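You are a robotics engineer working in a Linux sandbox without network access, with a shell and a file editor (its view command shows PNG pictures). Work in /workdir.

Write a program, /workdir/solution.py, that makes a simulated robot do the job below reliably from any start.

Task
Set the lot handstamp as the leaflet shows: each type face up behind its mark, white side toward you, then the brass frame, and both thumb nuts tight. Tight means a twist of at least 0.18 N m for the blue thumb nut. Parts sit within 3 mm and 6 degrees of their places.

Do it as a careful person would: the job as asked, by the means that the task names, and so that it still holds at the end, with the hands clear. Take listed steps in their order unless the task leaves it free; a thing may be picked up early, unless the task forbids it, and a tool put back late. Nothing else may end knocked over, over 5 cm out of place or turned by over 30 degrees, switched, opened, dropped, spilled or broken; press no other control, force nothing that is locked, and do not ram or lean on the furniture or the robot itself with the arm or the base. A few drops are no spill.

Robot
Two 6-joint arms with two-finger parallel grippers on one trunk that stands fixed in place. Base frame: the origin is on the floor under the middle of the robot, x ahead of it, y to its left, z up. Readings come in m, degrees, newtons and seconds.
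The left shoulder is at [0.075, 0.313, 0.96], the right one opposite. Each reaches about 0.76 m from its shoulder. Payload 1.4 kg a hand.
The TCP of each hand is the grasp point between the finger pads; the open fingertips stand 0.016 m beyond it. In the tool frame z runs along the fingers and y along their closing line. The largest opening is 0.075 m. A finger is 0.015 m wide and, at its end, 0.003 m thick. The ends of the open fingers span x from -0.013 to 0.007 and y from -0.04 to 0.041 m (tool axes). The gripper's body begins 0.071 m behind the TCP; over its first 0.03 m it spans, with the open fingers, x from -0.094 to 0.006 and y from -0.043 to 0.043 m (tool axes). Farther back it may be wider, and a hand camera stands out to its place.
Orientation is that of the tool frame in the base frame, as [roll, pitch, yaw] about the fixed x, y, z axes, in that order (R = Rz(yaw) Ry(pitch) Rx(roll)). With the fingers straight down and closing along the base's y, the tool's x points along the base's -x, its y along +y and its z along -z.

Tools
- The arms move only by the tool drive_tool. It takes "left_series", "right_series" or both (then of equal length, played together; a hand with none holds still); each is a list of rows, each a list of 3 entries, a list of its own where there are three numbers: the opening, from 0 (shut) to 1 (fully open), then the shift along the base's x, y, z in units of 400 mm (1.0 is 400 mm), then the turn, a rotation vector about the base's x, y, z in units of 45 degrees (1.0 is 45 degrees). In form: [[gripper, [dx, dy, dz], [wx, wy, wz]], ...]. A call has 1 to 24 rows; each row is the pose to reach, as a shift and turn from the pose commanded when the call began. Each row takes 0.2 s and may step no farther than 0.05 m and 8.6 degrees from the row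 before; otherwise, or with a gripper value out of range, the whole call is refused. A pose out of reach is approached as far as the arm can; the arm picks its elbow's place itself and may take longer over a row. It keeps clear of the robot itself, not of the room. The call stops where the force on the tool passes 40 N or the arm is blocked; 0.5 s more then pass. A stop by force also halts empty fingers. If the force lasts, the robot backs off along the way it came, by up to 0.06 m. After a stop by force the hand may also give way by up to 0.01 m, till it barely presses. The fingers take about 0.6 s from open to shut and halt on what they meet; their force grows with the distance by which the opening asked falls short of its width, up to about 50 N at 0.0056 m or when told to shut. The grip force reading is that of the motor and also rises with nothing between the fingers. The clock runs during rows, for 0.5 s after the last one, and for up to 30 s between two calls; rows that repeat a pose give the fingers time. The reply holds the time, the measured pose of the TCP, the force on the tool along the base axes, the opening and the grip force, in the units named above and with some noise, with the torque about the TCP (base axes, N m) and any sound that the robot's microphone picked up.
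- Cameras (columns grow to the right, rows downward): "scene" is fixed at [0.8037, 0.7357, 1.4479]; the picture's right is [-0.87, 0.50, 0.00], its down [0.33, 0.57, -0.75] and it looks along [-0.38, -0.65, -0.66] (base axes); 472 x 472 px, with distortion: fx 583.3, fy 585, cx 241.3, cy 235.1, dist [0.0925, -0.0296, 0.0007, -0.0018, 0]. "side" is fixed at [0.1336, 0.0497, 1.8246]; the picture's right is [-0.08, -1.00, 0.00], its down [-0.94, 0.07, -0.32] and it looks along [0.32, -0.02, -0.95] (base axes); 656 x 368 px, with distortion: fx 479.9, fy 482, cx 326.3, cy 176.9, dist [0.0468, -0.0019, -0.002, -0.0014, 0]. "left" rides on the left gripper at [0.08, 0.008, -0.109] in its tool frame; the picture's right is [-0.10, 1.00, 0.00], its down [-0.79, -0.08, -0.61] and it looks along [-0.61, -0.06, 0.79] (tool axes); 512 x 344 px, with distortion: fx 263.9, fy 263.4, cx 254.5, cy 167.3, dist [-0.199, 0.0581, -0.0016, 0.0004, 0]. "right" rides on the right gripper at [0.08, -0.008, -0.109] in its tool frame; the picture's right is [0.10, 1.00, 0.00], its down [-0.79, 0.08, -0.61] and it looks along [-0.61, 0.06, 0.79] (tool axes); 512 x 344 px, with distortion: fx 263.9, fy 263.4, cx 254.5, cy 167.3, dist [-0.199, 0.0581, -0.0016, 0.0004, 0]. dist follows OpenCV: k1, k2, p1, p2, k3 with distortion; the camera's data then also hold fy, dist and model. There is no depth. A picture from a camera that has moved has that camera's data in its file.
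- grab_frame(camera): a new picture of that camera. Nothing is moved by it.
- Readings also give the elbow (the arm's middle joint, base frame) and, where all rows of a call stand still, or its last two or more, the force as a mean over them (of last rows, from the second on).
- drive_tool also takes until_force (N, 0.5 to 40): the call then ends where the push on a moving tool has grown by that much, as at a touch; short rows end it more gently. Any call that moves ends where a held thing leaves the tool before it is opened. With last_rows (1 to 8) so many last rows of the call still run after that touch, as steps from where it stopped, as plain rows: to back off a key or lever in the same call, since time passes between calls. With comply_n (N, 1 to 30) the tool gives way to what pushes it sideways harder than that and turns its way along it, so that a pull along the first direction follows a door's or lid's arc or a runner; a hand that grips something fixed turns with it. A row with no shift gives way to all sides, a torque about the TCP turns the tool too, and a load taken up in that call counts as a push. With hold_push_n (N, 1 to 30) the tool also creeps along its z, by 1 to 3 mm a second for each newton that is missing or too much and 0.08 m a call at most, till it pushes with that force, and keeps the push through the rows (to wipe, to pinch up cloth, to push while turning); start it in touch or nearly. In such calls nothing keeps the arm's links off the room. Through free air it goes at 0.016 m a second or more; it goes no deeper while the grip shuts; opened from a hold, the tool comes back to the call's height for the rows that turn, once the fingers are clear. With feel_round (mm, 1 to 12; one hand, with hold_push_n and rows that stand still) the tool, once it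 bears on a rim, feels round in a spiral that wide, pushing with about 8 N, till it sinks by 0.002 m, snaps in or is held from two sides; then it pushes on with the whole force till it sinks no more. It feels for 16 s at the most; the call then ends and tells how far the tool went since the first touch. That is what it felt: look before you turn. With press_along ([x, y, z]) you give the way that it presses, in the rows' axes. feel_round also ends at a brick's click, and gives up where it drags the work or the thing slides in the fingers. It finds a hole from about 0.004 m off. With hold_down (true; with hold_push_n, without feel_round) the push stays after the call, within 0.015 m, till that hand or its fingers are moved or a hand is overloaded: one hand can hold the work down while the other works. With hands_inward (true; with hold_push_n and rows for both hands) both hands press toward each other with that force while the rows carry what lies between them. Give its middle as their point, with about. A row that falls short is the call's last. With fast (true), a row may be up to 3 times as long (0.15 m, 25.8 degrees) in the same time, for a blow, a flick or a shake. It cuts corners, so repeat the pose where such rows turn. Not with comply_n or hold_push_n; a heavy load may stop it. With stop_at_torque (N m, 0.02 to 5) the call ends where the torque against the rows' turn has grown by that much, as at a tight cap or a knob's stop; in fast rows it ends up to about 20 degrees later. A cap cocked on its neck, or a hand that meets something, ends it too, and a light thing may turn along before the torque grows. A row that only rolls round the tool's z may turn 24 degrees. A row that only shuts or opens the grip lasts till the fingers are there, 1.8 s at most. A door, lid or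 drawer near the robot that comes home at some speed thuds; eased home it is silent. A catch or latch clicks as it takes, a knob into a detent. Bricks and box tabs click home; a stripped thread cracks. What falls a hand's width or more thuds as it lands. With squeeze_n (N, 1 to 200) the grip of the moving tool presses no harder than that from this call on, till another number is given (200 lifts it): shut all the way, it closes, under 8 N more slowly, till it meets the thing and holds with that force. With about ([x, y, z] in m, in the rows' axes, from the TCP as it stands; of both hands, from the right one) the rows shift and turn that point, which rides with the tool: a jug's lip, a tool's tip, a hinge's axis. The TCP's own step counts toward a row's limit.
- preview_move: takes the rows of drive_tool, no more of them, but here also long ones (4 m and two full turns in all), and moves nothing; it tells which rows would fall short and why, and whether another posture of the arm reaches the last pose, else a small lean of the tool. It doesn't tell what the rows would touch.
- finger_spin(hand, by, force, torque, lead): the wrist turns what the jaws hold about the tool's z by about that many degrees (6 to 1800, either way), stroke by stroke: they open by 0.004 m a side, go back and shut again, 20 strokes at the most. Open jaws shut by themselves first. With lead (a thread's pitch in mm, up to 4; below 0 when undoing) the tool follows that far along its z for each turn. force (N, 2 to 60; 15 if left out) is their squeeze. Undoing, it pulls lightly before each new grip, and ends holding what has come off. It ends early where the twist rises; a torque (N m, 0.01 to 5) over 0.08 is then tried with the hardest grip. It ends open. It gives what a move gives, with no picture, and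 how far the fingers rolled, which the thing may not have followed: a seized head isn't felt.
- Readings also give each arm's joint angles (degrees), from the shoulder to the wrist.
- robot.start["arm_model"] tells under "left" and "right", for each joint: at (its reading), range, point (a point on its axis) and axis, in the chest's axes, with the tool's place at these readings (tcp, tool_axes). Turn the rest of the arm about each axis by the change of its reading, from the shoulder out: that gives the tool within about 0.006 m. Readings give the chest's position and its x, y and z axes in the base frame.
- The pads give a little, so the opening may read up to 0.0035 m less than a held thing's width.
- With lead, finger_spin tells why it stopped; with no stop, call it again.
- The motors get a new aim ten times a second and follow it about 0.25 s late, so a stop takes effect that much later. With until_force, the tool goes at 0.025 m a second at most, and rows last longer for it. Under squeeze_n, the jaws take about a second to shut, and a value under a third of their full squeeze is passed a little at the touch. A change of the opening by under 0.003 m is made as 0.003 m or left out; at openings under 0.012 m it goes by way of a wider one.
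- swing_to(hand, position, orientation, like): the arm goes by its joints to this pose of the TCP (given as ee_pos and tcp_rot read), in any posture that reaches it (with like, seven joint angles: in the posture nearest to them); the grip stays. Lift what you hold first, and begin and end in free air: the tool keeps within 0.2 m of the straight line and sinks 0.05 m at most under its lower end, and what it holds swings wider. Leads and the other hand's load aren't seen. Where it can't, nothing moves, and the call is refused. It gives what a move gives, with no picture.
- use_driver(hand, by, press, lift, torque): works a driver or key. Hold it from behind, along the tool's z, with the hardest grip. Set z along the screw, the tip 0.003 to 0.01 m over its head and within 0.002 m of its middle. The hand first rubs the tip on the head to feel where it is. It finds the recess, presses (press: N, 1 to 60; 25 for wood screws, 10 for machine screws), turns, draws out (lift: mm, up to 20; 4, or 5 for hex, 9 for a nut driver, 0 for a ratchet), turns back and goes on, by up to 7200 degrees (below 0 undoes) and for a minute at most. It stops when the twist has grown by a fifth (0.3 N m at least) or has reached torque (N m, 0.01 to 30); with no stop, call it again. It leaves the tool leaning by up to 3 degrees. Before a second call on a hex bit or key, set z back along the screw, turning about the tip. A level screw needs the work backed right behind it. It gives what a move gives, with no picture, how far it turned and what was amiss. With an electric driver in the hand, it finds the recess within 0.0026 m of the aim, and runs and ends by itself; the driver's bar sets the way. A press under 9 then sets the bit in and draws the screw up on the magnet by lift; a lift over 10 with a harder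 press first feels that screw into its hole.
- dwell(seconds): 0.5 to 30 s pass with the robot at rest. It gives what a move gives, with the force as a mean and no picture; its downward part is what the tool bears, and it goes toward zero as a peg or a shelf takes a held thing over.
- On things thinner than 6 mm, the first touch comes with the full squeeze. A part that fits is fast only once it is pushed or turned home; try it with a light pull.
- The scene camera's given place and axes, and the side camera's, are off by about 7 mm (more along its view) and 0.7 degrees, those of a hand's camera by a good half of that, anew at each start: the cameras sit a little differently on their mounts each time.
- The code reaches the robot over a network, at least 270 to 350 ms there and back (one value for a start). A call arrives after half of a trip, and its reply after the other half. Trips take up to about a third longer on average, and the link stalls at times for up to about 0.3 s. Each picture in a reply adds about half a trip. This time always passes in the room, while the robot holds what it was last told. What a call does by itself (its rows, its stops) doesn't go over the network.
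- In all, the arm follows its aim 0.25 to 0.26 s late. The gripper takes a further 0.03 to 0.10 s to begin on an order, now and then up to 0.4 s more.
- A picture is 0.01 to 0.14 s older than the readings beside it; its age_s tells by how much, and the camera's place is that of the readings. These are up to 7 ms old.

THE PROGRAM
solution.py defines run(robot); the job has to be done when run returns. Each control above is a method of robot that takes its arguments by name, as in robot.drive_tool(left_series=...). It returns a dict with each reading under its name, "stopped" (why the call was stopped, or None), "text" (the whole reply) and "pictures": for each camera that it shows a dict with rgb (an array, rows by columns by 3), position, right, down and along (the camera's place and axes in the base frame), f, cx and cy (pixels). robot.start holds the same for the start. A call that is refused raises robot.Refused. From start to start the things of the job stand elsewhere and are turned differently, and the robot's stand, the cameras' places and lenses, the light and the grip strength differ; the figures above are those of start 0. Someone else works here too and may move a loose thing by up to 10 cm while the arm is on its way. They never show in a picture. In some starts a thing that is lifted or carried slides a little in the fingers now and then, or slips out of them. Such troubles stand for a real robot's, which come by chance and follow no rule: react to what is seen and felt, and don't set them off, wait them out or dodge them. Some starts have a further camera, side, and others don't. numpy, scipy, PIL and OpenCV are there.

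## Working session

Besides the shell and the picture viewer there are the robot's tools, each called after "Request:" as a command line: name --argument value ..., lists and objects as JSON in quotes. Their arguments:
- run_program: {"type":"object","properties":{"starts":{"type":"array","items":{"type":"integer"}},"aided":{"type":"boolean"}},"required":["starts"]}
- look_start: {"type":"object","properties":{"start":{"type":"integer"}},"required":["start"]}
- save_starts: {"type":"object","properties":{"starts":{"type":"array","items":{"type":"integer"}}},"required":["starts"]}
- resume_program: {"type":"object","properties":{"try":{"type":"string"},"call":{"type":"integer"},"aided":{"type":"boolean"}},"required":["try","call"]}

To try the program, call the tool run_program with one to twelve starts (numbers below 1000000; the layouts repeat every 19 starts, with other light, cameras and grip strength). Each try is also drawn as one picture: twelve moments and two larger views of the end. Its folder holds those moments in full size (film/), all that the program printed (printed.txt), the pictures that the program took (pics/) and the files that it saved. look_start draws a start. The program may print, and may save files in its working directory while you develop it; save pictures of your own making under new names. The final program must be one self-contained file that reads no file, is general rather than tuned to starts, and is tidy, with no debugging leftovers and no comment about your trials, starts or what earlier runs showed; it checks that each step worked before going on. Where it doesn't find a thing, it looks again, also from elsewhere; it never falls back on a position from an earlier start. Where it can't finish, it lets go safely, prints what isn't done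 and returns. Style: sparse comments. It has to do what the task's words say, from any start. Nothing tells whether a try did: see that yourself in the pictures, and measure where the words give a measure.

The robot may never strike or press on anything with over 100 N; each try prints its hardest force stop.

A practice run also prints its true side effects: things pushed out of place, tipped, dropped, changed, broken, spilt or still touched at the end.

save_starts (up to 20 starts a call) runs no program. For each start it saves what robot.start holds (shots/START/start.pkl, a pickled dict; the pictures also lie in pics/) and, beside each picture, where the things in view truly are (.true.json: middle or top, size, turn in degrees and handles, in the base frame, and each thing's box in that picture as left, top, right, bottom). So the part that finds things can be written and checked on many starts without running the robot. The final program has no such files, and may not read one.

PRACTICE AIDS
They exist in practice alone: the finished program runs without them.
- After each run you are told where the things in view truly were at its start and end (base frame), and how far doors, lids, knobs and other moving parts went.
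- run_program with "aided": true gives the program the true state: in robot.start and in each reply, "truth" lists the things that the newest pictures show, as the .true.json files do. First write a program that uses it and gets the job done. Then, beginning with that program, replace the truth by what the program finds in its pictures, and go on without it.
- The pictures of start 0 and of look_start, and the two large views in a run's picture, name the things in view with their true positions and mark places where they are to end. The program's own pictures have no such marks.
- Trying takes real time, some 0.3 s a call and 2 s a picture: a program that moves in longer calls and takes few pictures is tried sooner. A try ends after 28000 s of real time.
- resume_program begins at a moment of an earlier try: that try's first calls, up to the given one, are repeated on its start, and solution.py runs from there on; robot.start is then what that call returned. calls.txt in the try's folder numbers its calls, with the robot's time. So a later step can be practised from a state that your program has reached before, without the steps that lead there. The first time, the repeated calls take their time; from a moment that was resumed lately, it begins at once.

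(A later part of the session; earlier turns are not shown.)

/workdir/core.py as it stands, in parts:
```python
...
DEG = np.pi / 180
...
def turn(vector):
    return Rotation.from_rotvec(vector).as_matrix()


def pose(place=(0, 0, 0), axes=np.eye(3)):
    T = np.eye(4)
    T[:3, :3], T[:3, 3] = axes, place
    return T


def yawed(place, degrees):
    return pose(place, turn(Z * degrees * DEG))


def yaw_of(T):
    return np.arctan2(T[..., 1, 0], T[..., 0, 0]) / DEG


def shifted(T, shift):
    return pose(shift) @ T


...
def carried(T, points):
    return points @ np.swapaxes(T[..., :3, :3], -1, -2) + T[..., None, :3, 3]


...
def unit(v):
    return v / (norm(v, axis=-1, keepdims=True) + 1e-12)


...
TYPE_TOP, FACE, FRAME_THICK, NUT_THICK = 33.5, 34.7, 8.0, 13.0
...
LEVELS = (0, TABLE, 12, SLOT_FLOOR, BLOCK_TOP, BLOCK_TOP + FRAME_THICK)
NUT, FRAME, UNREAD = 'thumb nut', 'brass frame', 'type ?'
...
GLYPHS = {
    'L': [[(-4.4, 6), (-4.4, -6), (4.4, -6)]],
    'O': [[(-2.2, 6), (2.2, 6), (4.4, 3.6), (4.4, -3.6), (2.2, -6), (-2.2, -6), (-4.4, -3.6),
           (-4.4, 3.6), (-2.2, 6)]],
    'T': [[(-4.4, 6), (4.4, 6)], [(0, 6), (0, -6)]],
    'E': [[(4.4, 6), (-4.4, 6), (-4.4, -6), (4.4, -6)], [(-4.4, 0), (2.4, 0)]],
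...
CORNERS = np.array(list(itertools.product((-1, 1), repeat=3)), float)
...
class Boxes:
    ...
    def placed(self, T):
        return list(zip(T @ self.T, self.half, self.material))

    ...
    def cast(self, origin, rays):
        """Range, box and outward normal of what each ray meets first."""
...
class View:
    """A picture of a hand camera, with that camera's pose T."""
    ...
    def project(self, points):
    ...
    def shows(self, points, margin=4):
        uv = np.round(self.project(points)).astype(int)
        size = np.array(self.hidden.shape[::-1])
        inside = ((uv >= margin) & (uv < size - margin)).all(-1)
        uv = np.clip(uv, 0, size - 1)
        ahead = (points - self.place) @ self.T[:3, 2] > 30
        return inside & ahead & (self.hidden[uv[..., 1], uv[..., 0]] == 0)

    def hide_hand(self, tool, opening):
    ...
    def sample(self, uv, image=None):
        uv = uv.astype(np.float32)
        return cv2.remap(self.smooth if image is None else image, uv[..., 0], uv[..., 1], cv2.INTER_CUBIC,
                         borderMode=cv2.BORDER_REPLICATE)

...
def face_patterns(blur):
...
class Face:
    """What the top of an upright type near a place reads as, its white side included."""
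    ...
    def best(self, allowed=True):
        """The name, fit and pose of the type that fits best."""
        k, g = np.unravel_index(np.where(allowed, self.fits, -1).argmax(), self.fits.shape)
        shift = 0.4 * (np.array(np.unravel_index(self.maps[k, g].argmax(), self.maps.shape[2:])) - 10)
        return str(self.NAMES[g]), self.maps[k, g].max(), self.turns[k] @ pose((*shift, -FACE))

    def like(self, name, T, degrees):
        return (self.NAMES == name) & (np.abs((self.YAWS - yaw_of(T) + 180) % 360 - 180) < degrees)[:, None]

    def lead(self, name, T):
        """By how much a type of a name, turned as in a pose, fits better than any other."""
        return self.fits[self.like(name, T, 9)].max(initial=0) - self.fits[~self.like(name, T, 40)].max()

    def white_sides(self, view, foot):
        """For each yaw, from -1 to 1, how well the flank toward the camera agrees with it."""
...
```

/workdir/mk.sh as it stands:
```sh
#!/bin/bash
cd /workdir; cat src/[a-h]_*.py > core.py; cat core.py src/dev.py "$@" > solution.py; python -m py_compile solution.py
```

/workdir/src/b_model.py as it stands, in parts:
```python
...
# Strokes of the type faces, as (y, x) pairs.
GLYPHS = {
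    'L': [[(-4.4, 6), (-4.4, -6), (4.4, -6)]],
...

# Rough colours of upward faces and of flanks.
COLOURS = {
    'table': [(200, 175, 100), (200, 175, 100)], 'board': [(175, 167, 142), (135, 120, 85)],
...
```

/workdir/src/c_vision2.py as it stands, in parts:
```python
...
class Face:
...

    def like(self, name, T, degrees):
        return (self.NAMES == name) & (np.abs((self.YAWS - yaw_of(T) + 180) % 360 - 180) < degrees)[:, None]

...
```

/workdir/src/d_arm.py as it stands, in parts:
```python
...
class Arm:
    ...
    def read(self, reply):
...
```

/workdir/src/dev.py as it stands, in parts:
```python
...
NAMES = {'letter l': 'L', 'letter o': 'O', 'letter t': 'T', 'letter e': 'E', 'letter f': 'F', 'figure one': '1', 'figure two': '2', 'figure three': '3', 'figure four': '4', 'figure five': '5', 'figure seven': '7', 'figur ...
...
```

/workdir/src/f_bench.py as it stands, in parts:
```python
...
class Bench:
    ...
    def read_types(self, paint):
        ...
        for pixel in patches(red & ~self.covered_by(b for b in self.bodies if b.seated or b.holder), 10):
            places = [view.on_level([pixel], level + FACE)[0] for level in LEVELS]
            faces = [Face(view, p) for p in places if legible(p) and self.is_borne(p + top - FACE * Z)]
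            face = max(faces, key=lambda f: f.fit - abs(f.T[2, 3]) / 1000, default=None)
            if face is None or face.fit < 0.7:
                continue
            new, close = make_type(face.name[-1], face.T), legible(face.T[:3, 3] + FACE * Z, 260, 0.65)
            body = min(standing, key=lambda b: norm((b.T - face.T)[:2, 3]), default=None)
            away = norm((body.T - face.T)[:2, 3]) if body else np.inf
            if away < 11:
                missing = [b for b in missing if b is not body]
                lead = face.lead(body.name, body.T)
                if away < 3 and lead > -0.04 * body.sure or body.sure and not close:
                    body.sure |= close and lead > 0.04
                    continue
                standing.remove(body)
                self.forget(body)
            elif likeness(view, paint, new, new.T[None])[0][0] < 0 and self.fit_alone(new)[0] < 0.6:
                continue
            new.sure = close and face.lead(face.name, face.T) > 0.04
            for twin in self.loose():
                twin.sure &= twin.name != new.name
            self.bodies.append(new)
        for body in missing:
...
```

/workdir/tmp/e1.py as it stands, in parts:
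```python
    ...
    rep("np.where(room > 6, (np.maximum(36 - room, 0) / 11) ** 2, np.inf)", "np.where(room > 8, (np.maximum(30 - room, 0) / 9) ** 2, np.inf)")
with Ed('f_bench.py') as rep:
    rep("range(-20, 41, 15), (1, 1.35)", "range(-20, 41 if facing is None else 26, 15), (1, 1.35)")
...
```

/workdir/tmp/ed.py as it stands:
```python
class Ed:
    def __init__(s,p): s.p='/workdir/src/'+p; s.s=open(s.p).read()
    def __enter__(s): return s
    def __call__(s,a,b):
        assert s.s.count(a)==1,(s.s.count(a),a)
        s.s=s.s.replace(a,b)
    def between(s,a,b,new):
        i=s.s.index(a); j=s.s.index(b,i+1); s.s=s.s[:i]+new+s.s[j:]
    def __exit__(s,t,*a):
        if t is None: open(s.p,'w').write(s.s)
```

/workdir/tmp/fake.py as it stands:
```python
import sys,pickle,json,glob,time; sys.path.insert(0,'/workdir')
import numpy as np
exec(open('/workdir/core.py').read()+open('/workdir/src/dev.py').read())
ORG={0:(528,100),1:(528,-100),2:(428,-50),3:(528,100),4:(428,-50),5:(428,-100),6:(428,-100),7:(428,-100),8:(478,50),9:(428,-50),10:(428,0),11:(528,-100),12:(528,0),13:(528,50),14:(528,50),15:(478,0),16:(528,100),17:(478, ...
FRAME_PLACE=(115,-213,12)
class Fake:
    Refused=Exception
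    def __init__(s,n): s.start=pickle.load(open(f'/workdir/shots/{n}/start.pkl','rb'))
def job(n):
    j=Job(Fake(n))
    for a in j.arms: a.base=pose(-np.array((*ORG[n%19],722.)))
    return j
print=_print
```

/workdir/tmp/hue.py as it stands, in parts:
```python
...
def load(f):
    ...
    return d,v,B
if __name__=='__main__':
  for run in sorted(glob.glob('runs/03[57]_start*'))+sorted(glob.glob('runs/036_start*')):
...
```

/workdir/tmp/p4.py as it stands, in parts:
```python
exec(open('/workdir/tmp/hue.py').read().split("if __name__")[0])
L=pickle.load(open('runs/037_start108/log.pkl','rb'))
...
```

```bash
cd /workdir; cat > tmp/glyph.py <<'EOF'
exec(open('/workdir/tmp/hue.py').read().split("if __name__")[0])
G=0.1*np.moveaxis(np.mgrid[-90:91,-80:81,:1][...,0],0,-1)
acc={}
for run in sorted(glob.glob('runs/03[5-9]_start*')):
    for f in sorted(glob.glob(run+'/k*.pkl'))[3::3]:
        d,v,B=load(f)
        for b in B:
            if b.kind!='type' or b.name==UNREAD or not b.standing_type or b.holder: continue
            p=b.T[:3,3]+FACE*Z; s=v.place-p
            if norm(s)>190 or unit(s)[2]<0.75 or not v.shows(p+CORNERS*(9,8,0)).all(): continue
            if len(acc.get(b.name,[]))>=(1+sorted(glob.glob('runs/03[5-9]_start*')).index(run))*3: continue
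            fc=Face(v,p); n,fit,T=fc.best(fc.like(b.name,b.T,9))
            if fit<0.75: continue
            red=v.rgb[...,0].astype(np.float32)-v.rgb[...,1]
            im=v.sample(v.project(carried(T@pose(FACE*Z),G)),red)
            acc.setdefault(b.name,[]).append(im/np.percentile(im,95))
pickle.dump(acc,open('tmp/glyphs.pkl','wb'))
ims=[]
for n in sorted(acc):
    m=np.mean(acc[n],0); im=cv2.cvtColor((255*np.clip(m,0,1.1)/1.1).astype(np.uint8),cv2.COLOR_GRAY2BGR)
    im=cv2.resize(im,None,fx=2,fy=2)
    for s in GLYPHS[n[-1]]: cv2.polylines(im,[np.round((np.array(s)*10+(80.5,90.5))*2).astype(np.int32)],False,(0,0,255),1)
    ims.append(im[::-1]); print(n,len(acc[n]))
while len(ims)%4: ims.append(0*ims[0])
cv2.imwrite('tmp/o.png',np.vstack([np.hstack(ims[i:i+4]) for i in range(0,len(ims),4)]))
EOF
time python tmp/glyph.py
```

```text
type 1 13
type 2 45
type 3 44
type 4 45
type 5 22
type 7 45
type 9 45
type E 40
type F 28
type L 45
type O 45
type T 45
real	3m10.432s
user	3m8.686s
sys	0m0.635s
```

View /workdir/tmp/o.png

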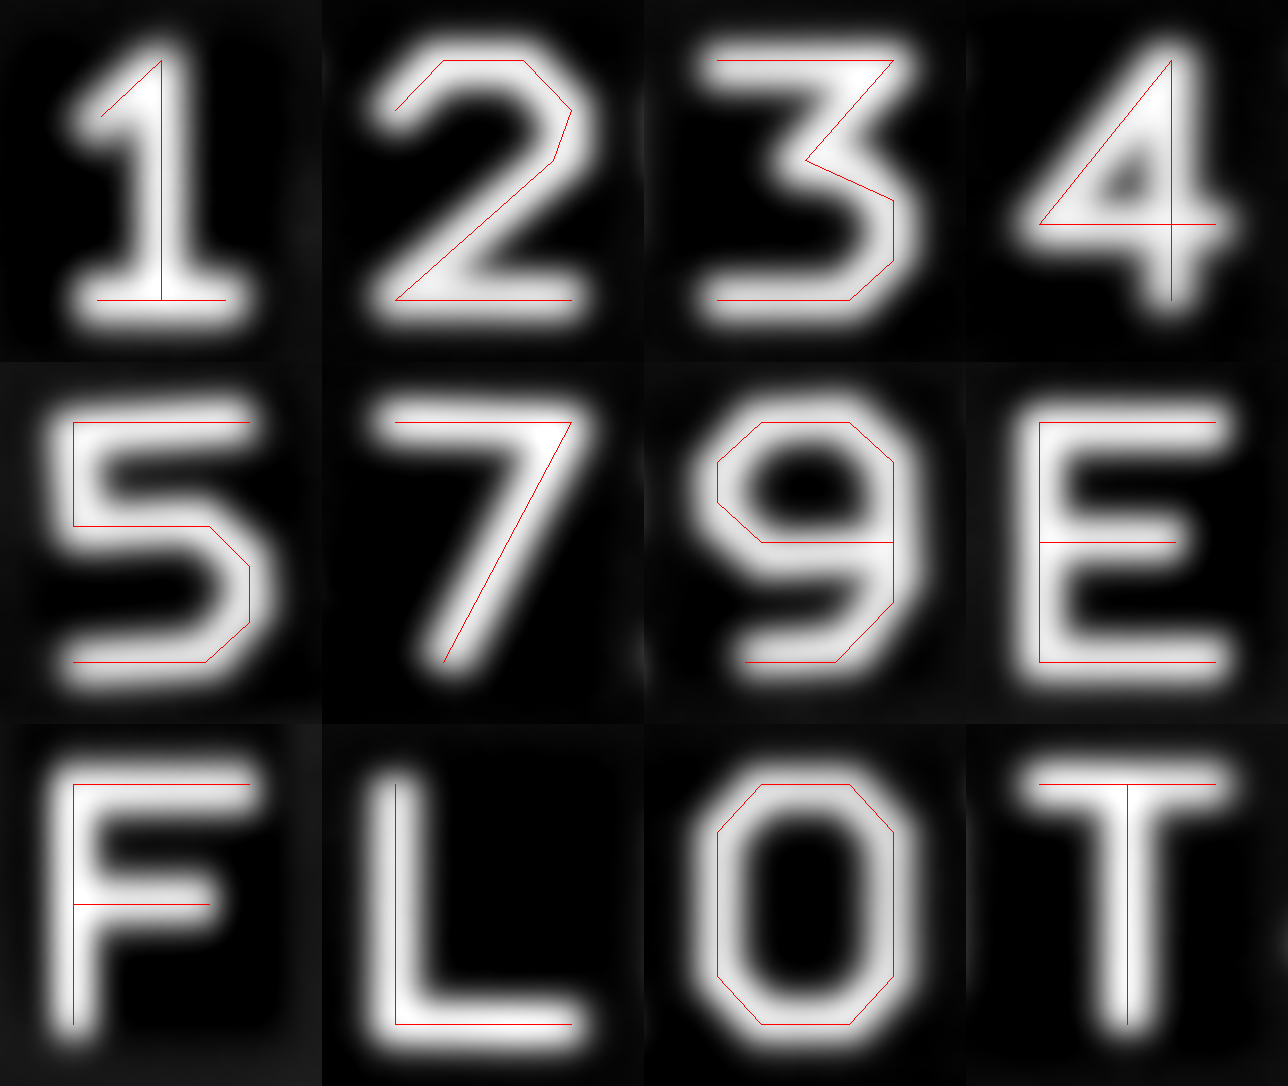

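```bash
cd /workdir; cat > tmp/glyph2.py <<'EOF'
exec(open('/workdir/tmp/fake.py').read())
from scipy.optimize import least_squares
acc=pickle.load(open('tmp/glyphs.pkl','rb'))
GLYPHS['3']=[[(-4.4, 6), (4.4, 6), (-0.6, 0.8), (2.2,0.8),(4.4, -1.2), (4.4, -4), (2.2, -6), (-4.4, -6)]]
P=0.1*np.stack(np.meshgrid(np.arange(-80,81),np.arange(-90,91)),-1)[::2,::2]
def render(strokes,w,s):
    d=np.full(P.shape[:2],99.)
    for st in strokes:
        for a,b in zip(st,st[1:]):
            t=np.clip(((P-a)@(b-a))/((b-a)@(b-a)),0,1); d=np.minimum(d,norm(P-a-t[...,None]*(b-a),axis=-1))
    return cv2.GaussianBlur(np.clip((w/2-d)/0.2+.5,0,1),(31,31),s/0.2)
for n in sorted(acc):
    m=np.mean(acc[n],0)[::2,::2]; S=GLYPHS[n[-1]]; x0=np.r_[np.concatenate([np.ravel(s) for s in S]),2,.6,1.1,0]
    def un(x):
        out=[];k=0
        for s in S: out.append(x[k:k+2*len(s)].reshape(-1,2)); k+=2*len(s)
        return out
    def f(x): return np.r_[(x[-2]*render(un(x),x[-4],x[-3])+x[-1]-m).ravel(),0.1*(x-x0)]
    r=least_squares(f,x0,diff_step=None,x_scale=1,max_nfev=30)
    print(n,[np.round(s,1).tolist() for s in un(r.x)],np.round(r.x[-4:],2).tolist(),'%.3f'%np.sqrt(2*r.cost/m.size))
EOF
time python tmp/glyph2.py
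```

```text
type 1 [[[-3.1, 3.1], [-0.0, 5.7], [0.1, -6.2]], [[-3.2, -5.9], [3.3, -5.9]]] [2.46, 0.79, 1.12, 0.01] 0.031
type 2 [[[-4.3, 3.6], [-2.2, 5.8], [2.0, 5.8], [4.3, 3.3], [4.2, 1.5], [-4.3, -5.8], [4.0, -5.8]]] [2.46, 0.71, 1.05, 0.02] 0.024
type 3 [[[-4.2, 5.7], [4.5, 5.7], [-0.4, 0.9], [2.7, 0.5], [4.4, -1.5], [4.4, -3.4], [2.2, -5.8], [-4.1, -5.9]]] [2.27, 0.8, 1.12, 0.01] 0.022
type 4 [[[2.1, -5.4], [2.2, 5.9], [-4.2, -2.2], [4.2, -2.2]]] [2.48, 0.81, 1.08, 0.01] 0.020
type 5 [[[3.7, 6.1], [-4.5, 5.6], [-4.1, 0.8], [1.9, 1.1], [4.3, -0.9], [4.4, -3.2], [2.4, -5.6], [-3.8, -6.1]]] [2.31, 0.78, 1.1, 0.03] 0.024
type 7 [[[-4.3, 6.1], [4.3, 5.8], [-1.6, -5.4]]] [2.34, 0.8, 1.19, 0.0] 0.025
type 9 [[[4.7, -0.3], [-1.8, -0.6], [-4.2, 1.3], [-4.4, 3.5], [-2.2, 6.0], [2.0, 6.3], [4.3, 4.1], [4.6, -1.8], [2.3, -5.3], [-2.2, -5.6]]] [2.36, 0.75, 1.04, 0.04] 0.021
type E [[[4.1, 5.8], [-4.3, 5.7], [-4.3, -5.9], [4.1, -5.8]], [[-4.4, 0.1], [1.8, 0.2]]] [2.31, 0.74, 1.08, 0.03] 0.027
type F [[[3.8, 5.8], [-4.3, 5.8], [-4.4, -5.7]], [[-4.3, 0.2], [1.7, 0.2]]] [2.31, 0.71, 1.09, 0.04] 0.040
type L [[[-4.4, 5.5], [-4.4, -5.9], [4.1, -6.0]]] [2.33, 0.79, 1.21, -0.0] 0.026
type O [[[-2.2, 5.8], [2.1, 5.8], [4.3, 3.6], [4.3, -3.5], [2.2, -5.8], [-2.1, -5.8], [-4.3, -3.5], [-4.3, 3.5], [-2.1, 5.8]]] [2.26, 0.79, 1.1, 0.01] 0.019
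type T [[[-4.1, 6.0], [4.0, 6.0]], [[0.0, 6.0], [0.0, -5.4]]] [2.43, 0.79, 1.16, 0.02] 0.035
real	0m7.864s
user	0m15.009s
sys	0m0.107s
```

```bash
cd /workdir; ls -d runs/0{35,36,37,38,39,40,41,42,43,44,45,46,47}_*; python - <<'EOF'
import pickle,glob
for r in sorted(glob.glob('runs/03[5-9]_start*')):
    f=sorted(glob.glob(r+'/k*.pkl'))
    d=pickle.load(open(f[10],'rb')); print(r,len(f),bool(d['truth']))
d=pickle.load(open('runs/039_start120/k010.pkl','rb')); print(d['truth'][:3] if isinstance(d['truth'],list) else d['truth'])
EOF
grep -n "stock" runs/039_start120/trace.txt | head -40
```

```text
runs/035_start100
runs/035_start111
runs/036_start111
runs/036_start112
runs/037_start103
runs/037_start106
runs/037_start108
runs/037_start111
runs/038_start112
runs/039_start120
runs/039_start121
runs/039_start122
runs/039_start123
runs/039_start124
runs/039_start125
runs/040_start125
runs/041_start125
runs/042_start125
runs/043_start111
runs/043_start120
runs/043_start125
runs/044_start125
runs/045_start111
runs/045_start125
runs/046_start111
runs/046_start125
runs/047_start125
runs/035_start100 145 False
runs/035_start111 222 False
runs/036_start111 26 True
runs/036_start112 27 True
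runs/037_start103 134 True
runs/037_start106 116 True
runs/037_start108 111 True
runs/037_start111 137 True
runs/038_start112 63 True
runs/039_start120 314 True
runs/039_start121 183 True
runs/039_start122 139 True
runs/039_start123 202 True
runs/039_start124 149 True
runs/039_start125 135 True
[{'name': 'figure nine type', 'centre': [0.383, 0.205, 0.74], 'size': [0.014, 0.024, 0.036], 'yaw': -90.0, 'tilt': 0, 'foot_top_z': [0.722, 0.758]}, {'name': 'figure two type', 'centre': [0.383, 0.117, 0.74], 'size': [0.014, 0.024, 0.036], 'yaw': -90.0, 'tilt': 0, 'foot_top_z': [0.722, 0.758]}, {'name': 'letter l type', 'centre': [0.383, 0.073, 0.74], 'size': [0.014, 0.024, 0.036], 'yaw': -90.0, 'tilt': 0, 'foot_top_z': [0.722, 0.757]}]
7:   stock +type E[-44.8 261.1 -0.0 | -0.0 -0.0 0.1]! +type 9[-45.0 305.2 -0.0 | 0.0 -0.0 0.4]! +type 2[-45.0 217.0 -0.0 | 0.0 -0.0 -0.1]! +type 5[17.3 305.2 -0.0 | -0.0 -0.0 1.5]! +type 3[17.4 261.2 0.0 | -0.0 0.0 0.6]! +type L[-45.0 172.8 -0.0 | 0.0 -0.0 -0.6]! +type 7[17.3 216.3 -0.0 | -0.0 0.0 -2.5]! +type 4[17.3 172.9 0.0 | -0.0 0.0 0.7]
13:   stock +type O[-44.8 -305.5 0.0 | 0.0 0.0 -0.3]! +type F[-44.9 -173.0 -0.0 | -0.0 -0.0 0.6]! +type 1[-45.0 -217.1 -0.0 | -0.1 -0.0 0.9]! +type T[-44.8 -261.4 -0.0 | -0.0 0.0 -0.3]! +thumb nut[25.0 -265.3 -0.0 | -0.0 -0.0 136.8]! +thumb nut[24.6 -195.6 -0.0 | -0.0 -0.0 13.2]! +brass frame[114.6 -213.1 12.0 | 0.1 -0.0 0.1]!
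176:   stock -type 3[-55.4 39.2 -0.3 | 0.1 -0.3 -60.2] +type 4[-53.5 36.5 0.0 | -0.0 -0.0 -144.0]
194:   stock -type 4[-52.5 36.7 0.0 | -0.0 -0.0 -147.3] +type 3[-55.5 39.1 -0.0 | 0.0 -0.0 -60.1]!
199:   stock -type 3[-55.5 39.3 -0.0 | -0.1 -0.2 -60.4] +type 4[-53.8 36.4 0.0 | -0.0 -0.0 -144.0]
217:   stock -type 4[-53.2 36.8 0.0 | -0.0 -0.1 -147.7] +type 3[-55.6 39.2 -0.0 | 0.1 -0.0 -59.7]!
222:   stock -type 3[-55.6 39.3 -0.0 | 0.0 -0.2 -60.3] +type 4[-53.5 36.3 0.0 | -0.0 -0.0 -144.0]
238:   stock -type 4[-52.8 36.4 0.0 | -0.0 -0.0 -143.9] +type 3[-55.6 38.9 -0.0 | -0.0 -0.0 -59.0]
```

```bash
cd /workdir; cat > tmp/faceset.py <<'EOF'
# builds a set of (picture file, camera, true type) samples
exec(open('/workdir/tmp/hue.py').read().split("if __name__")[0])
import re
S=[]
for run in sys.argv[1:]:
    n=int(run.split('start')[1]); org=np.array((*ORG[n%19],722.))
    for f in sorted(glob.glob(run+'/k*.pkl')):
        d,v,B=load(f)
        if not d['truth']: continue
        held=[b for b in B if b.holder]
        ob=Boxes([x for b in B for x in b.solid.placed(b.T)])
        for t in d['truth']:
            if not t['name'].endswith('type') or t.get('tilt',0)>3: continue
            T=yawed(np.array(t['centre'])*1000-org-17.8*Z,t['yaw']+90); g=NAMES[t['name'][:-5]]
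            T[2,3]=min(LEVELS,key=lambda l:abs(l-T[2,3])) if min(abs(l-T[2,3]) for l in LEVELS)<1.5 else np.nan
            if np.isnan(T[2,3]) or held and norm(held[0].T[:3,3]-T[:3,3])<8: continue
            p=T[:3,3]+FACE*Z; s=v.place-p; top=p+CORNERS*(7,6,0)
            if norm(s)>320 or unit(s)[2]<0.55 or not v.shows(top).all(): continue
            if (ob.cast(v.place,unit(top-v.place))[0]<norm(top-v.place,axis=1)-8).any(): continue
            S.append((f,'type '+g,T,norm(s),unit(s)[2]))
pickle.dump(S,open('tmp/faceset.pkl','wb')); print(len(S))
EOF
time python tmp/faceset.py runs/037_* runs/038_* runs/039_*; python tmp/crop.py tmp/o.png 3 runs/039_start120/k0{50,51,52} 2>&1 | tail -3; sed -n 165,180p runs/039_start120/trace.txt; cat tmp/crop.py
```

```text
5176
    k089 l t533 0.70 [-0.0 -0.2 -2.8 | -0.3 0.5 0.1] E:70/71 5:25/90 3:85/34  
     send 2 [16.8 261.4 35.0 | 0.0 0.4 -90.3] F[0.9, 0.1, 2.1] M[-0.03, 0.01, 0.02] o15.6 f16
    k090 l t538 0.71 [-0.1 -0.2 -0.8 | -0.3 0.2 0.1] E:73/81 5:20/84 3:100/29  
    k091 l t540 0.77 [-0.2 1.0 -0.8 | 0.1 0.2 -0.0] block:69/13 3:100/40 held [17.5 262.9 44.1 | -0.7 0.7 -0.5]  TRUE[-0.7 -2.1  0.1] y-1 t0/1
  put left [-56.0 40.0 0.0 | 0.0 0.0 -60.0]
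    k092 l t544 0.88 [-1.1 -1.1 2.0 | 0.2 -0.3 -0.0] block:83/282 9:77/50 2:75/31 3:86/44 7:100/24 held [-55.2 38.6 36.2 | 0.4 -0.4 -59.9]  TRUE[ 0.3 -0.6 -0.9] y-0 t1/0
    k093 l t551 0.83 [0.0 0.1 0.0 | 0.1 -0.0 -0.1] block:86/274 9:86/43 2:100/16 3:75/60  
  pick right type 3[-56.1 39.0 -0.1 | -0.1 0.1 -60.2] y90 t0 c0.2
    k094 r t564 0.86 [0.4 -1.7 -0.1 | -0.2 -0.3 -0.1] block:87/327 9:100/17 2:73/69 3:70/79  
    k095 r t567 0.86 [0.1 0.0 -0.3 | 0.1 0.0 -0.1] block:92/259 2:93/33 3:68/91 7:92/60 4:79/79  
    k096 r t567 0.83 [-0.1 -0.0 -0.1 | -0.0 -0.0 0.0] block:92/262 2:87/33 7:88/60 4:83/79 4:33/60  
   stock -type 3[-55.4 39.2 -0.3 | 0.1 -0.3 -60.2] +type 4[-53.5 36.5 0.0 | -0.0 -0.0 -144.0]
>> Trouble: the type 3 is not where it was
  clear_hand
  check_line
  view_from [ 0.1 -8.6 46.9] 50
import sys,cv2,pickle,numpy as np
# crop.py out cols files(kNNN base path) : raw + overlay crop round the fingers
out,cols=sys.argv[1],int(sys.argv[2]); ims=[]
for f in sys.argv[3:]:
    raw=pickle.load(open(f+'.pkl','rb'))['pic']['rgb']
    raw=cv2.resize((255*(raw[:,:,::-1]/255)**.7).astype(np.uint8),None,fx=2,fy=2,interpolation=cv2.INTER_CUBIC)[::-1,::-1]
    ov=cv2.imread(f+'.jpg')
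    im=np.hstack([x[250:560,380:660] for x in (raw,ov)]).copy(); cv2.putText(im,f[-13:],(5,18),0,0.55,(0,255,255),1); ims.append(im)
while len(ims)%cols: ims.append(ims[0]*0)
cv2.imwrite(out,np.vstack([np.hstack(ims[i:i+cols]) for i in range(0,len(ims),cols)]))
real	0m18.596s
user	0m16.447s
sys	0m1.514s
```

```bash
cd /workdir; cat > tmp/faceeval.py <<'EOF'
exec(open('/workdir/tmp/hue.py').read().split("if __name__")[0])
S=pickle.load(open('tmp/faceset.pkl','rb')); rng=np.random.default_rng(0)
S=[S[i] for i in sorted(rng.choice(len(S),int(sys.argv[1]),replace=False))]+[s for s in S if 'start120/k095' in s[0] and s[1]=='type 3']
def evaluate(label):
    R=[];t=time.time();last=None;rng=np.random.default_rng(1)
    for f,name,T,dist,el in S:
        if f!=last: d=pickle.load(open(f,'rb')); v=View(d['pic'],d['T']); v.hide_hand(d['T']@inv(d['mount']),d['opening']); last=f
        fc=Face(v,T[:3,3]+FACE*Z+np.r_[rng.normal(0,.7,2),0]); own=fc.lead(name,T); dy=(yaw_of(fc.T)-yaw_of(T)+180)%360-180
        R.append((own,fc.best(fc.like(name,T,9))[1],fc.lead(fc.name,fc.T),dist,el,dy,norm((fc.T-T)[:2,3]),name=='type O'))
    R=np.array(R); close=(R[:,3]<260)&(R[:,4]>0.65); ok=R[:,0]>0; n=R[:,7]==0
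    print(label,'n',len(R),'wrong',(~ok).sum(),'wrong(noO)',(~ok&n).sum(),'close',close.sum(),'wrong close',(~ok&close&n).sum(),'sure wrong',(~ok&close&(R[:,2]>0.04)).sum(),'sure right',(ok&close&(R[:,2]>0.04)).sum(),
      'lead pct',['%.3f'%x for x in np.percentile(R[n,0],[2,10,50])],'fit',['%.2f'%x for x in np.percentile(R[:,1],[2,10,50])],'yaw rms %.1f'%np.sqrt(np.mean(R[ok,5]**2)),'pos %.2f'%np.median(R[ok,6]),'%.0f ms'%((time.time()-t)/len(R)*1000),'last %.3f'%R[-1,0],flush=True)
    return R
if __name__=='__main__':
    evaluate('base')
    if len(sys.argv)>2: exec(open(sys.argv[2]).read())
EOF
cat > tmp/v1.py <<'EOF'
GLYPHS.update({
    'L': [[(-4.3, 5.6), (-4.3, -5.8), (4.1, -5.8)]],
    'O': [[(-2.2, 5.8), (2.2, 5.8), (4.3, 3.5), (4.3, -3.5), (2.2, -5.8), (-2.2, -5.8), (-4.3, -3.5),
           (-4.3, 3.5), (-2.2, 5.8)]],
    'T': [[(-4.1, 5.8), (4.1, 5.8)], [(0, 5.8), (0, -5.6)]],
    'E': [[(4.1, 5.8), (-4.3, 5.8), (-4.3, -5.8), (4.1, -5.8)], [(-4.3, 0.2), (1.8, 0.2)]],
    'F': [[(4.1, 5.8), (-4.3, 5.8), (-4.3, -5.6)], [(-4.3, 0.2), (1.8, 0.2)]],
    '1': [[(-3.1, 3.1), (0, 5.8), (0, -5.8)], [(-3.2, -5.8), (3.2, -5.8)]],
    '2': [[(-4.3, 3.5), (-2.2, 5.8), (2.2, 5.8), (4.3, 3.5), (4.3, 1.5), (-4.3, -5.8), (4.1, -5.8)]],
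    '3': [[(-4.1, 5.8), (4.3, 5.8), (-0.4, 0.9), (2.4, 0.7), (4.3, -1.3), (4.3, -3.5), (2.2, -5.8), (-4.1, -5.8)]],
    '4': [[(2.2, -5.6), (2.2, 5.8), (-4.3, -2.2), (4.2, -2.2)]],
    '5': [[(4.1, 5.8), (-4.3, 5.8), (-4.3, 0.9), (2.2, 0.9), (4.3, -1.2), (4.3, -3.5), (2.2, -5.8), (-4.1, -5.8)]],
    '7': [[(-4.1, 5.8), (4.3, 5.8), (-1.7, -5.6)]],
    '9': [[(4.3, -0.6), (-2.2, -0.6), (-4.3, 1.4), (-4.3, 3.5), (-2.2, 5.8), (2.2, 5.8), (4.3, 3.5), (4.3, -2.3),
           (1.8, -5.8), (-2.6, -5.8)]],
})
face_patterns.cache_clear()
evaluate('new glyphs')
EOF
time python tmp/faceeval.py 500 tmp/v1.py
```

```text
base n 501 wrong 37 wrong(noO) 12 close 419 wrong close 10 sure wrong 3 sure right 372 lead pct ['-0.006', '0.062', '0.149'] fit ['0.75', '0.87', '0.95'] yaw rms 2.2 pos 0.68 352 ms last -0.005
new glyphs n 501 wrong 36 wrong(noO) 9 close 419 wrong close 7 sure wrong 2 sure right 372 lead pct ['0.001', '0.064', '0.149'] fit ['0.77', '0.89', '0.96'] yaw rms 2.0 pos 0.63 352 ms last 0.009
real	5m53.452s
user	5m52.229s
sys	0m0.537s
```

```bash
cd /workdir; cat > tmp/v2.py <<'EOF'
exec(open('tmp/v1.py').read().split('face_patterns')[0])
@functools.cache
def face_patterns():
    """All faces at all yaws, as pictures on the grid of Face, and the windows to compare them in."""
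    yaws=np.arange(0,360,4)
    faces = np.zeros((len(yaws), len(GLYPHS), 45, 45), np.float32)
    for (k, yaw), (g, strokes) in itertools.product(enumerate(yaws), enumerate(GLYPHS.values())):
        canvas = np.zeros((225, 225), np.uint8)
        lines = [np.array(s) @ turn(Z * yaw * DEG)[:2, :2] * 12.5 + 112 for s in strokes]
        cv2.polylines(canvas, [np.round(16 * s).astype(np.int32) for s in lines], False, 255, WIDTH, shift=4)
        faces[k, g] = cv2.resize(canvas, (45, 45), interpolation=cv2.INTER_AREA) / 255
    grid = 0.4 * np.moveaxis(np.mgrid[-22:23, -22:23, :1][..., 0], 0, -1).reshape(-1, 3)
    windows = np.array([(np.abs(grid @ turn(Z * yaw * DEG)) < (WX, WY, 1)).all(1) for yaw in yaws], np.float32)
    return faces, windows
class Face(Face):
    GRID = 0.4 * np.moveaxis(np.mgrid[-32:33, -32:33, :1][..., 0], 0, -1)
    def __init__(self, view, place):
        faces, windows = face_patterns()
        patch = view.sample(view.project(place + self.GRID), CHAN(view))
        shifts = np.lib.stride_tricks.sliding_window_view(patch, (45, 45)).reshape(-1, 45 * 45).T.copy()
        near = self.GRID[25:-25, 25:-25]
        sight = view.place - place
        middle = view.project(place)
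        kernel = sum(np.exp(-0.5 * (norm(view.project(place + near + h * Z) - middle, axis=-1) / BLUR) ** 2) for h in HS)
        patterns = cv2.filter2D(faces.reshape(-1, 45), -1, kernel / kernel.sum()).reshape(len(faces), -1, 45 * 45)
        patterns = np.minimum(patterns, CAP)
        counts = windows.sum(1, keepdims=True)
        patterns = unit(windows[:, None] * (patterns - patterns @ (windows / counts)[..., None]))
        spreads = np.sqrt(np.maximum(windows @ shifts ** 2 - (windows @ shifts) ** 2 / counts, 1))
        self.maps = ((patterns.reshape(-1, 45 * 45) @ shifts).reshape(len(faces), len(GLYPHS), -1) / spreads[:, None]).reshape(len(faces),-1,21,21)
        self.place = place
        self.fits = self.maps.max((2, 3))
        self.fits += WS * self.white_sides(view, self.best()[2][:3, 3])[:, None]
        self.name, self.fit, self.T = self.best()
    def best(self, allowed=True):
        k, g = np.unravel_index(np.where(allowed, self.fits, -1).argmax(), self.fits.shape)
        shift = 0.4 * (np.array(np.unravel_index(self.maps[k, g].argmax(), self.maps.shape[2:])) - 10)
        return str(self.NAMES[g]), self.maps[k, g].max(), yawed(self.place + (*shift, -FACE), self.YAWS[k])
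WIDTH,WX,WY,BLUR,HS,CAP,WS=25,7.7,6.5,1.0,(-.6,0,.6),1,0.05
CHAN=lambda view: view.smooth[...,0]-view.smooth[...,1]
EOF
cat > tmp/v2run.py <<'EOF'
exec(open('/workdir/tmp/faceeval.py').read().split("if __name__=='__main__'")[0].replace('.split("if __name__")','.split("if __name__")'))
exec(open('tmp/v2.py').read())
for ch in sys.argv[2:]:
    exec(ch); face_patterns.cache_clear(); R=evaluate(ch)
pickle.dump((S,R),open('tmp/faceres.pkl','wb'))
EOF
time python tmp/v2run.py 500 "BLUR=1.0" "BLUR=1.4" "BLUR=1.8" "BLUR=1.4;WIDTH=30"
```

```text
BLUR=1.0 n 501 wrong 34 wrong(noO) 7 close 419 wrong close 5 sure wrong 2 sure right 372 lead pct ['0.010', '0.076', '0.152'] fit ['0.80', '0.91', '0.97'] yaw rms 2.0 pos 0.65 184 ms last 0.009
BLUR=1.4 n 501 wrong 36 wrong(noO) 9 close 419 wrong close 7 sure wrong 2 sure right 373 lead pct ['0.000', '0.065', '0.146'] fit ['0.82', '0.92', '0.98'] yaw rms 2.1 pos 0.65 192 ms last -0.006
BLUR=1.8 n 501 wrong 42 wrong(noO) 15 close 419 wrong close 13 sure wrong 2 sure right 372 lead pct ['-0.019', '0.057', '0.133'] fit ['0.82', '0.92', '0.97'] yaw rms 2.2 pos 0.63 184 ms last -0.019
BLUR=1.4;WIDTH=30 n 501 wrong 36 wrong(noO) 10 close 419 wrong close 8 sure wrong 2 sure right 372 lead pct ['-0.001', '0.064', '0.144'] fit ['0.82', '0.92', '0.98'] yaw rms 2.0 pos 0.65 183 ms last 0.003
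real	6m13.198s
user	9m44.331s
sys	0m6.044s
```

```bash
cd /workdir; cat > tmp/faceshow.py <<'EOF'
exec(open('/workdir/tmp/hue.py').read().split("if __name__")[0])
S,R=pickle.load(open('tmp/faceres.pkl','rb')); ims=[]
idx=[i for i in np.argsort(R[:,0]) if not R[i,7]][:20]+[i for i in np.argsort(R[:,0]) if R[i,7]][:4]
for i in idx:
    f,name,T,dist,el=S[i]; d=pickle.load(open(f,'rb')); v=View(d['pic'],d['T']); u=v.project(T[:3,3]+FACE*Z)
    im=cv2.getRectSubPix(v.rgb,(50,50),tuple(u))[::-1,::-1,::-1]; im=cv2.resize((255*(im/255)**.7).astype(np.uint8),None,fx=4,fy=4,interpolation=cv2.INTER_CUBIC)
    cv2.putText(im,'%s %s %s %.2f'%(f[14:17],f[-7:-4],name[-1],R[i,0]),(2,14),0,.5,(0,255,255),1); cv2.putText(im,'d%d e%.2f f%.2f y%d'%(dist,el,R[i,1],R[i,5]),(2,194),0,.5,(0,255,255),1); ims.append(im)
cv2.imwrite('tmp/o.png',np.vstack([np.hstack(ims[i:i+6]) for i in range(0,24,6)]))
EOF
python tmp/faceshow.py
```

```text
(no output)
```

View /workdir/tmp/o.png

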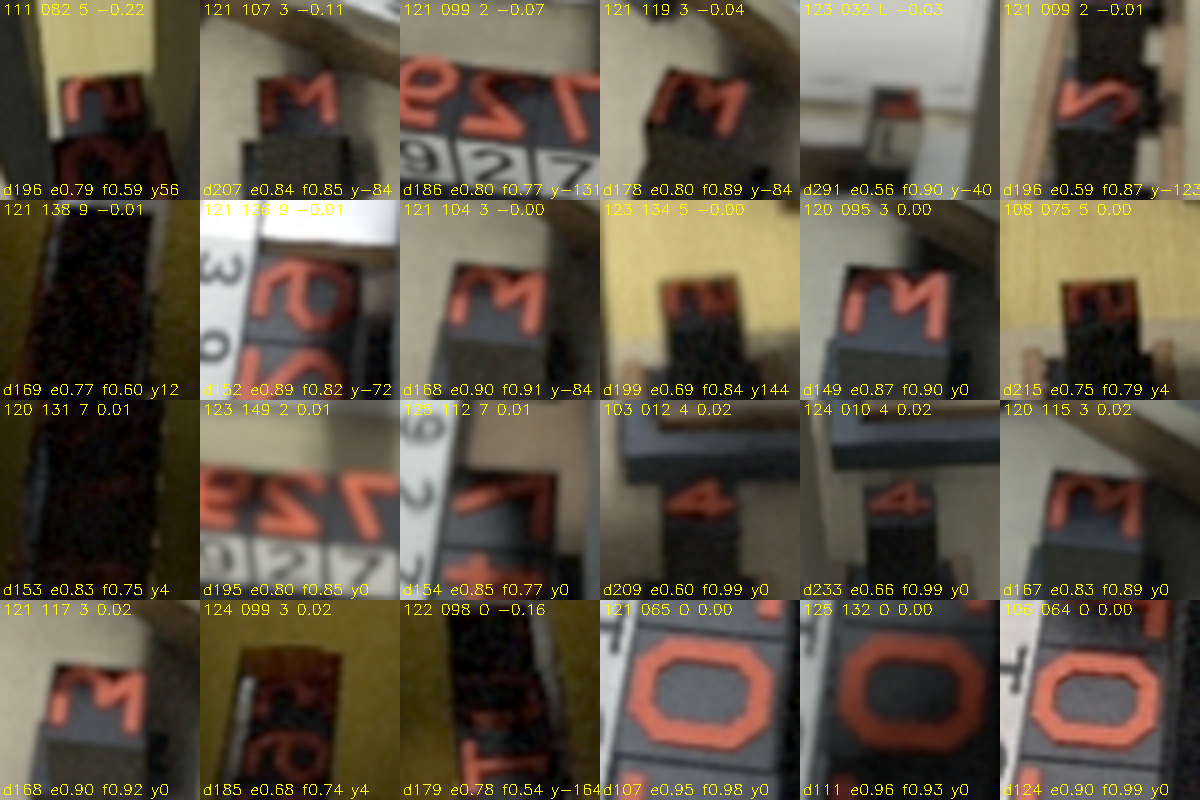

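```bash
cd /workdir; export OMP_NUM_THREADS=1 OPENBLAS_NUM_THREADS=1; (python tmp/v2run.py 500 "CHAN=lambda v:100*(np.log(v.smooth[...,0]+10)-np.log(v.smooth[...,1]+10))" "WIDTH=30" "CAP=0.6" > tmp/a.txt &  python tmp/v2run.py 500 "CHAN=lambda v:100*(np.log(v.smooth[...,0]+30)-np.log(v.smooth[...,1]+30))" "BLUR=0.8" "CHAN=lambda v:30*(np.sqrt(v.smooth[...,0]+2)-np.sqrt(v.smooth[...,1]+2));BLUR=1" > tmp/b.txt; wait); cat tmp/a.txt tmp/b.txt
```

```text
CHAN=lambda v:100*(np.log(v.smooth[...,0]+10)-np.log(v.smooth[...,1]+10)) n 501 wrong 57 wrong(noO) 30 close 419 wrong close 21 sure wrong 3 sure right 341 lead pct ['-0.034', '0.014', '0.097'] fit ['0.73', '0.79', '0.88'] yaw rms 2.2 pos 0.86 188 ms last -0.015
WIDTH=30 n 501 wrong 51 wrong(noO) 24 close 419 wrong close 16 sure wrong 2 sure right 344 lead pct ['-0.027', '0.018', '0.105'] fit ['0.75', '0.82', '0.90'] yaw rms 2.2 pos 0.84 184 ms last -0.003
CAP=0.6 n 501 wrong 39 wrong(noO) 12 close 419 wrong close 8 sure wrong 1 sure right 356 lead pct ['-0.012', '0.035', '0.124'] fit ['0.77', '0.86', '0.94'] yaw rms 2.0 pos 0.81 185 ms last 0.025
CHAN=lambda v:100*(np.log(v.smooth[...,0]+30)-np.log(v.smooth[...,1]+30)) n 501 wrong 36 wrong(noO) 9 close 419 wrong close 4 sure wrong 2 sure right 367 lead pct ['0.000', '0.045', '0.116'] fit ['0.78', '0.86', '0.92'] yaw rms 2.0 pos 0.76 188 ms last 0.002
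BLUR=0.8 n 501 wrong 41 wrong(noO) 14 close 419 wrong close 6 sure wrong 2 sure right 364 lead pct ['-0.034', '0.043', '0.115'] fit ['0.74', '0.83', '0.90'] yaw rms 2.0 pos 0.77 184 ms last 0.002
CHAN=lambda v:30*(np.sqrt(v.smooth[...,0]+2)-np.sqrt(v.smooth[...,1]+2));BLUR=1 n 501 wrong 35 wrong(noO) 8 close 419 wrong close 4 sure wrong 2 sure right 370 lead pct ['0.005', '0.050', '0.125'] fit ['0.80', '0.87', '0.93'] yaw rms 1.9 pos 0.73 186 ms last 0.009
```

```bash
cd /workdir; export OMP_NUM_THREADS=1 OPENBLAS_NUM_THREADS=1; python - <<'EOF'
s=open('tmp/v2.py').read()
s=s.replace("        shifts = np.lib","        patch = NORM(patch)\n        shifts = np.lib")
s+='''
def NORM(p):
    lit = cv2.GaussianBlur(cv2.dilate(p, cv2.getStructuringElement(cv2.MORPH_ELLIPSE,(KK, KK))), (0, 0), SG)
    return 100 * p / np.maximum(lit, FL * lit[20:-20,20:-20].max() + 1)
KK,SG,FL=13,2,0.3
'''
open('tmp/v2.py','w').write(s)
EOF
(python tmp/v2run.py 500 "KK=13" "KK=19" "KK=9;FL=0.45" > tmp/a.txt &  python tmp/v2run.py 500 "KK=13;FL=0.45" "KK=13;FL=0.4;SG=4" "KK=13;FL=0.4;SG=2;BLUR=1.25" > tmp/b.txt; wait); cat tmp/a.txt tmp/b.txt
```

```text
KK=13 n 501 wrong 28 wrong(noO) 1 close 419 wrong close 0 sure wrong 1 sure right 387 lead pct ['0.038', '0.079', '0.156'] fit ['0.87', '0.92', '0.96'] yaw rms 2.0 pos 0.63 190 ms last 0.041
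KK=19 n 501 wrong 29 wrong(noO) 2 close 419 wrong close 1 sure wrong 1 sure right 385 lead pct ['0.030', '0.079', '0.157'] fit ['0.88', '0.92', '0.96'] yaw rms 1.9 pos 0.63 172 ms last 0.019
KK=9;FL=0.45 n 501 wrong 29 wrong(noO) 2 close 419 wrong close 1 sure wrong 0 sure right 387 lead pct ['0.032', '0.074', '0.149'] fit ['0.86', '0.91', '0.95'] yaw rms 2.0 pos 0.66 184 ms last 0.052
KK=13;FL=0.45 n 501 wrong 28 wrong(noO) 1 close 419 wrong close 0 sure wrong 0 sure right 386 lead pct ['0.032', '0.080', '0.156'] fit ['0.87', '0.93', '0.96'] yaw rms 1.9 pos 0.65 190 ms last 0.042
KK=13;FL=0.4;SG=4 n 501 wrong 28 wrong(noO) 1 close 419 wrong close 0 sure wrong 0 sure right 386 lead pct ['0.036', '0.078', '0.155'] fit ['0.87', '0.92', '0.95'] yaw rms 1.8 pos 0.64 173 ms last 0.032
KK=13;FL=0.4;SG=2;BLUR=1.25 n 501 wrong 29 wrong(noO) 2 close 419 wrong close 1 sure wrong 0 sure right 385 lead pct ['0.034', '0.076', '0.149'] fit ['0.88', '0.94', '0.97'] yaw rms 2.0 pos 0.64 181 ms last 0.034
```

```bash
cd /workdir; cat > tmp/e2.py <<'EOF'
from ed import Ed
new=open('tmp/v1.py').read().split('face_patterns')[0].replace('GLYPHS.update({','GLYPHS = {').replace('})\n','}\n')
with Ed('b_model.py') as rep:
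    rep.between("GLYPHS = {","\n# Rough colours",new)
with Ed('c_vision2.py') as rep:
    rep.between("@functools.cache\ndef face_patterns","    def like(self",'''def face_grid(half):
    return 0.4 * np.moveaxis(np.mgrid[-half:half + 1, -half:half + 1, :1][..., 0], 0, -1)


@functools.cache
def face_patterns():
    """Pictures of all faces at all yaws, and for each yaw the window that the type's top fills."""
    faces = np.zeros((len(Face.YAWS), len(GLYPHS), 45, 45), np.float32)
    for (k, yaw), (g, strokes) in itertools.product(enumerate(Face.YAWS), enumerate(GLYPHS.values())):
        canvas = np.zeros((225, 225), np.uint8)
        lines = [np.round(s @ turn(Z * yaw * DEG)[:2, :2] * 200 + 1792).astype(np.int32) for s in strokes]
        cv2.polylines(canvas, lines, False, 255, 25, shift=4)
        faces[k, g] = cv2.resize(canvas, (45, 45), interpolation=cv2.INTER_AREA)
    windows = [(np.abs(face_grid(22) @ turn(Z * yaw * DEG)) < (7.7, 6.5, 1)).all(-1).ravel() for yaw in Face.YAWS]
    return faces, np.float32(windows)


class Face:
    """What the top of an upright type near a place reads as, its white side included."""

    YAWS = np.arange(0, 360, 4)
    NAMES = np.array(['type ' + glyph for glyph in GLYPHS])

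    def __init__(self, view, place):
        self.place = place
        red = view.sample(view.project(place + face_grid(32)), view.smooth[..., 0] - view.smooth[..., 1])
        light = cv2.GaussianBlur(cv2.dilate(red, cv2.getStructuringElement(cv2.MORPH_ELLIPSE, (13, 13))), (0, 0), 3)
        red = 100 * red / np.maximum(light, 0.4 * max(light[20:-20, 20:-20].max(), 5))
        shifts = np.lib.stride_tricks.sliding_window_view(red, (45, 45)).reshape(-1, 45 * 45).T
        blur = sum(np.exp(-0.5 * norm(view.project(place + face_grid(7) + z * Z) - view.project(place), axis=-1) ** 2)
                   for z in (-0.6, 0, 0.6))
        faces, windows = face_patterns()
        counts = windows.sum(1, keepdims=True)
        faces = cv2.filter2D(faces.reshape(-1, 45), -1, blur).reshape(len(faces), len(GLYPHS), -1)
        faces = unit(windows[:, None] * (faces - faces @ (windows / counts)[..., None]))
        sizes = np.sqrt(np.maximum(windows @ shifts ** 2 - (windows @ shifts) ** 2 / counts, 1))
        self.maps = np.tensordot(faces, shifts, 1) / sizes[:, None]
        self.fits = self.maps.max(2)
        self.fits += 0.05 * self.white_sides(view, self.best()[2][:3, 3])[:, None]
        self.name, self.fit, self.T = self.best()

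    def best(self, allowed=True):
        """The name, fit and pose of the type that fits best."""
        k, g = np.unravel_index(np.where(allowed, self.fits, -1).argmax(), self.fits.shape)
        foot = self.place + face_grid(10).reshape(-1, 3)[self.maps[k, g].argmax()] - FACE * Z
        return str(self.NAMES[g]), self.maps[k, g].max(), yawed(foot, self.YAWS[k])

''')
with Ed('f_bench.py') as rep:
    rep('''            away = norm((body.T - face.T)[:2, 3]) if body else np.inf
            if away < 11:
                missing = [b for b in missing if b is not body]
                lead = face.lead(body.name, body.T)
                if away < 3 and lead > -0.04 * body.sure or body.sure and not close:
                    body.sure |= close and lead > 0.04
                    continue
''','''            if body and norm((body.T - face.T)[:2, 3]) < 11:
                missing = [b for b in missing if b is not body]
                lead = face.lead(body.name, body.T)
                away = (face.best(face.like(body.name, body.T, 9))[2] - body.T)[:3, 3] * (1, 1, 0)
                if norm(away) < 3 and lead > -0.04 * body.sure:
                    body.sure |= close and lead > 0.04
                    if close and self.found.get(body, (0, 0))[1] < 0.45:
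                        body.T, self.found[body] = shifted(body.T, away), (0, 0.5)
                    continue
                if body.sure and not close:
                    continue
''')
EOF
PYTHONPATH=tmp python tmp/e2.py && ./mk.sh && python tmp/faceeval.py 500; grep -n ">>" runs/039_start123/trace.txt; grep -n "left the tool" -B3 -A3 runs/039_start124/trace.txt | head -60
```

```text
base n 501 wrong 28 wrong(noO) 1 close 419 wrong close 0 sure wrong 0 sure right 386 lead pct ['0.038', '0.079', '0.155'] fit ['0.87', '0.92', '0.96'] yaw rms 1.9 pos 0.65 170 ms last 0.039
49:>> Trouble: the type O is not where it was
125:>> Trouble: the type T would not go into the slot
532:>> The handstamp is set.
87-    k044 l t274 0.85 [-1.0 0.3 -0.6 | 0.1 0.1 -0.0] block:84/85 L:86/71 4:83/99  
88-     send 2 [16.2 174.0 34.0 | -7.9 -7.5 -90.3] F[-0.2, 0.4, -0.2] M[0.04, -0.04, 0.01] o15.5 f16
89-    k045 l t280 0.84 [0.1 0.2 0.1 | 0.0 -0.0 0.0] block:100/24 L:85/77 4:96/44  
90:   STOP stopped in row 4 (left hand): the held thing left the tool; the commanded pose is now the measured one
91:>> Trouble: stopped in row 4 (left hand): the held thing left the tool; the commanded pose is now the measured one
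92-  clear_hand
93-     send 3 [14.5 173.2 78.3 | -8.1 -7.8 -90.5] F[-0.3, 0.4, -0.1] M[0.0, -0.01, 0.03] o0.0 f42
94-  check_line
```

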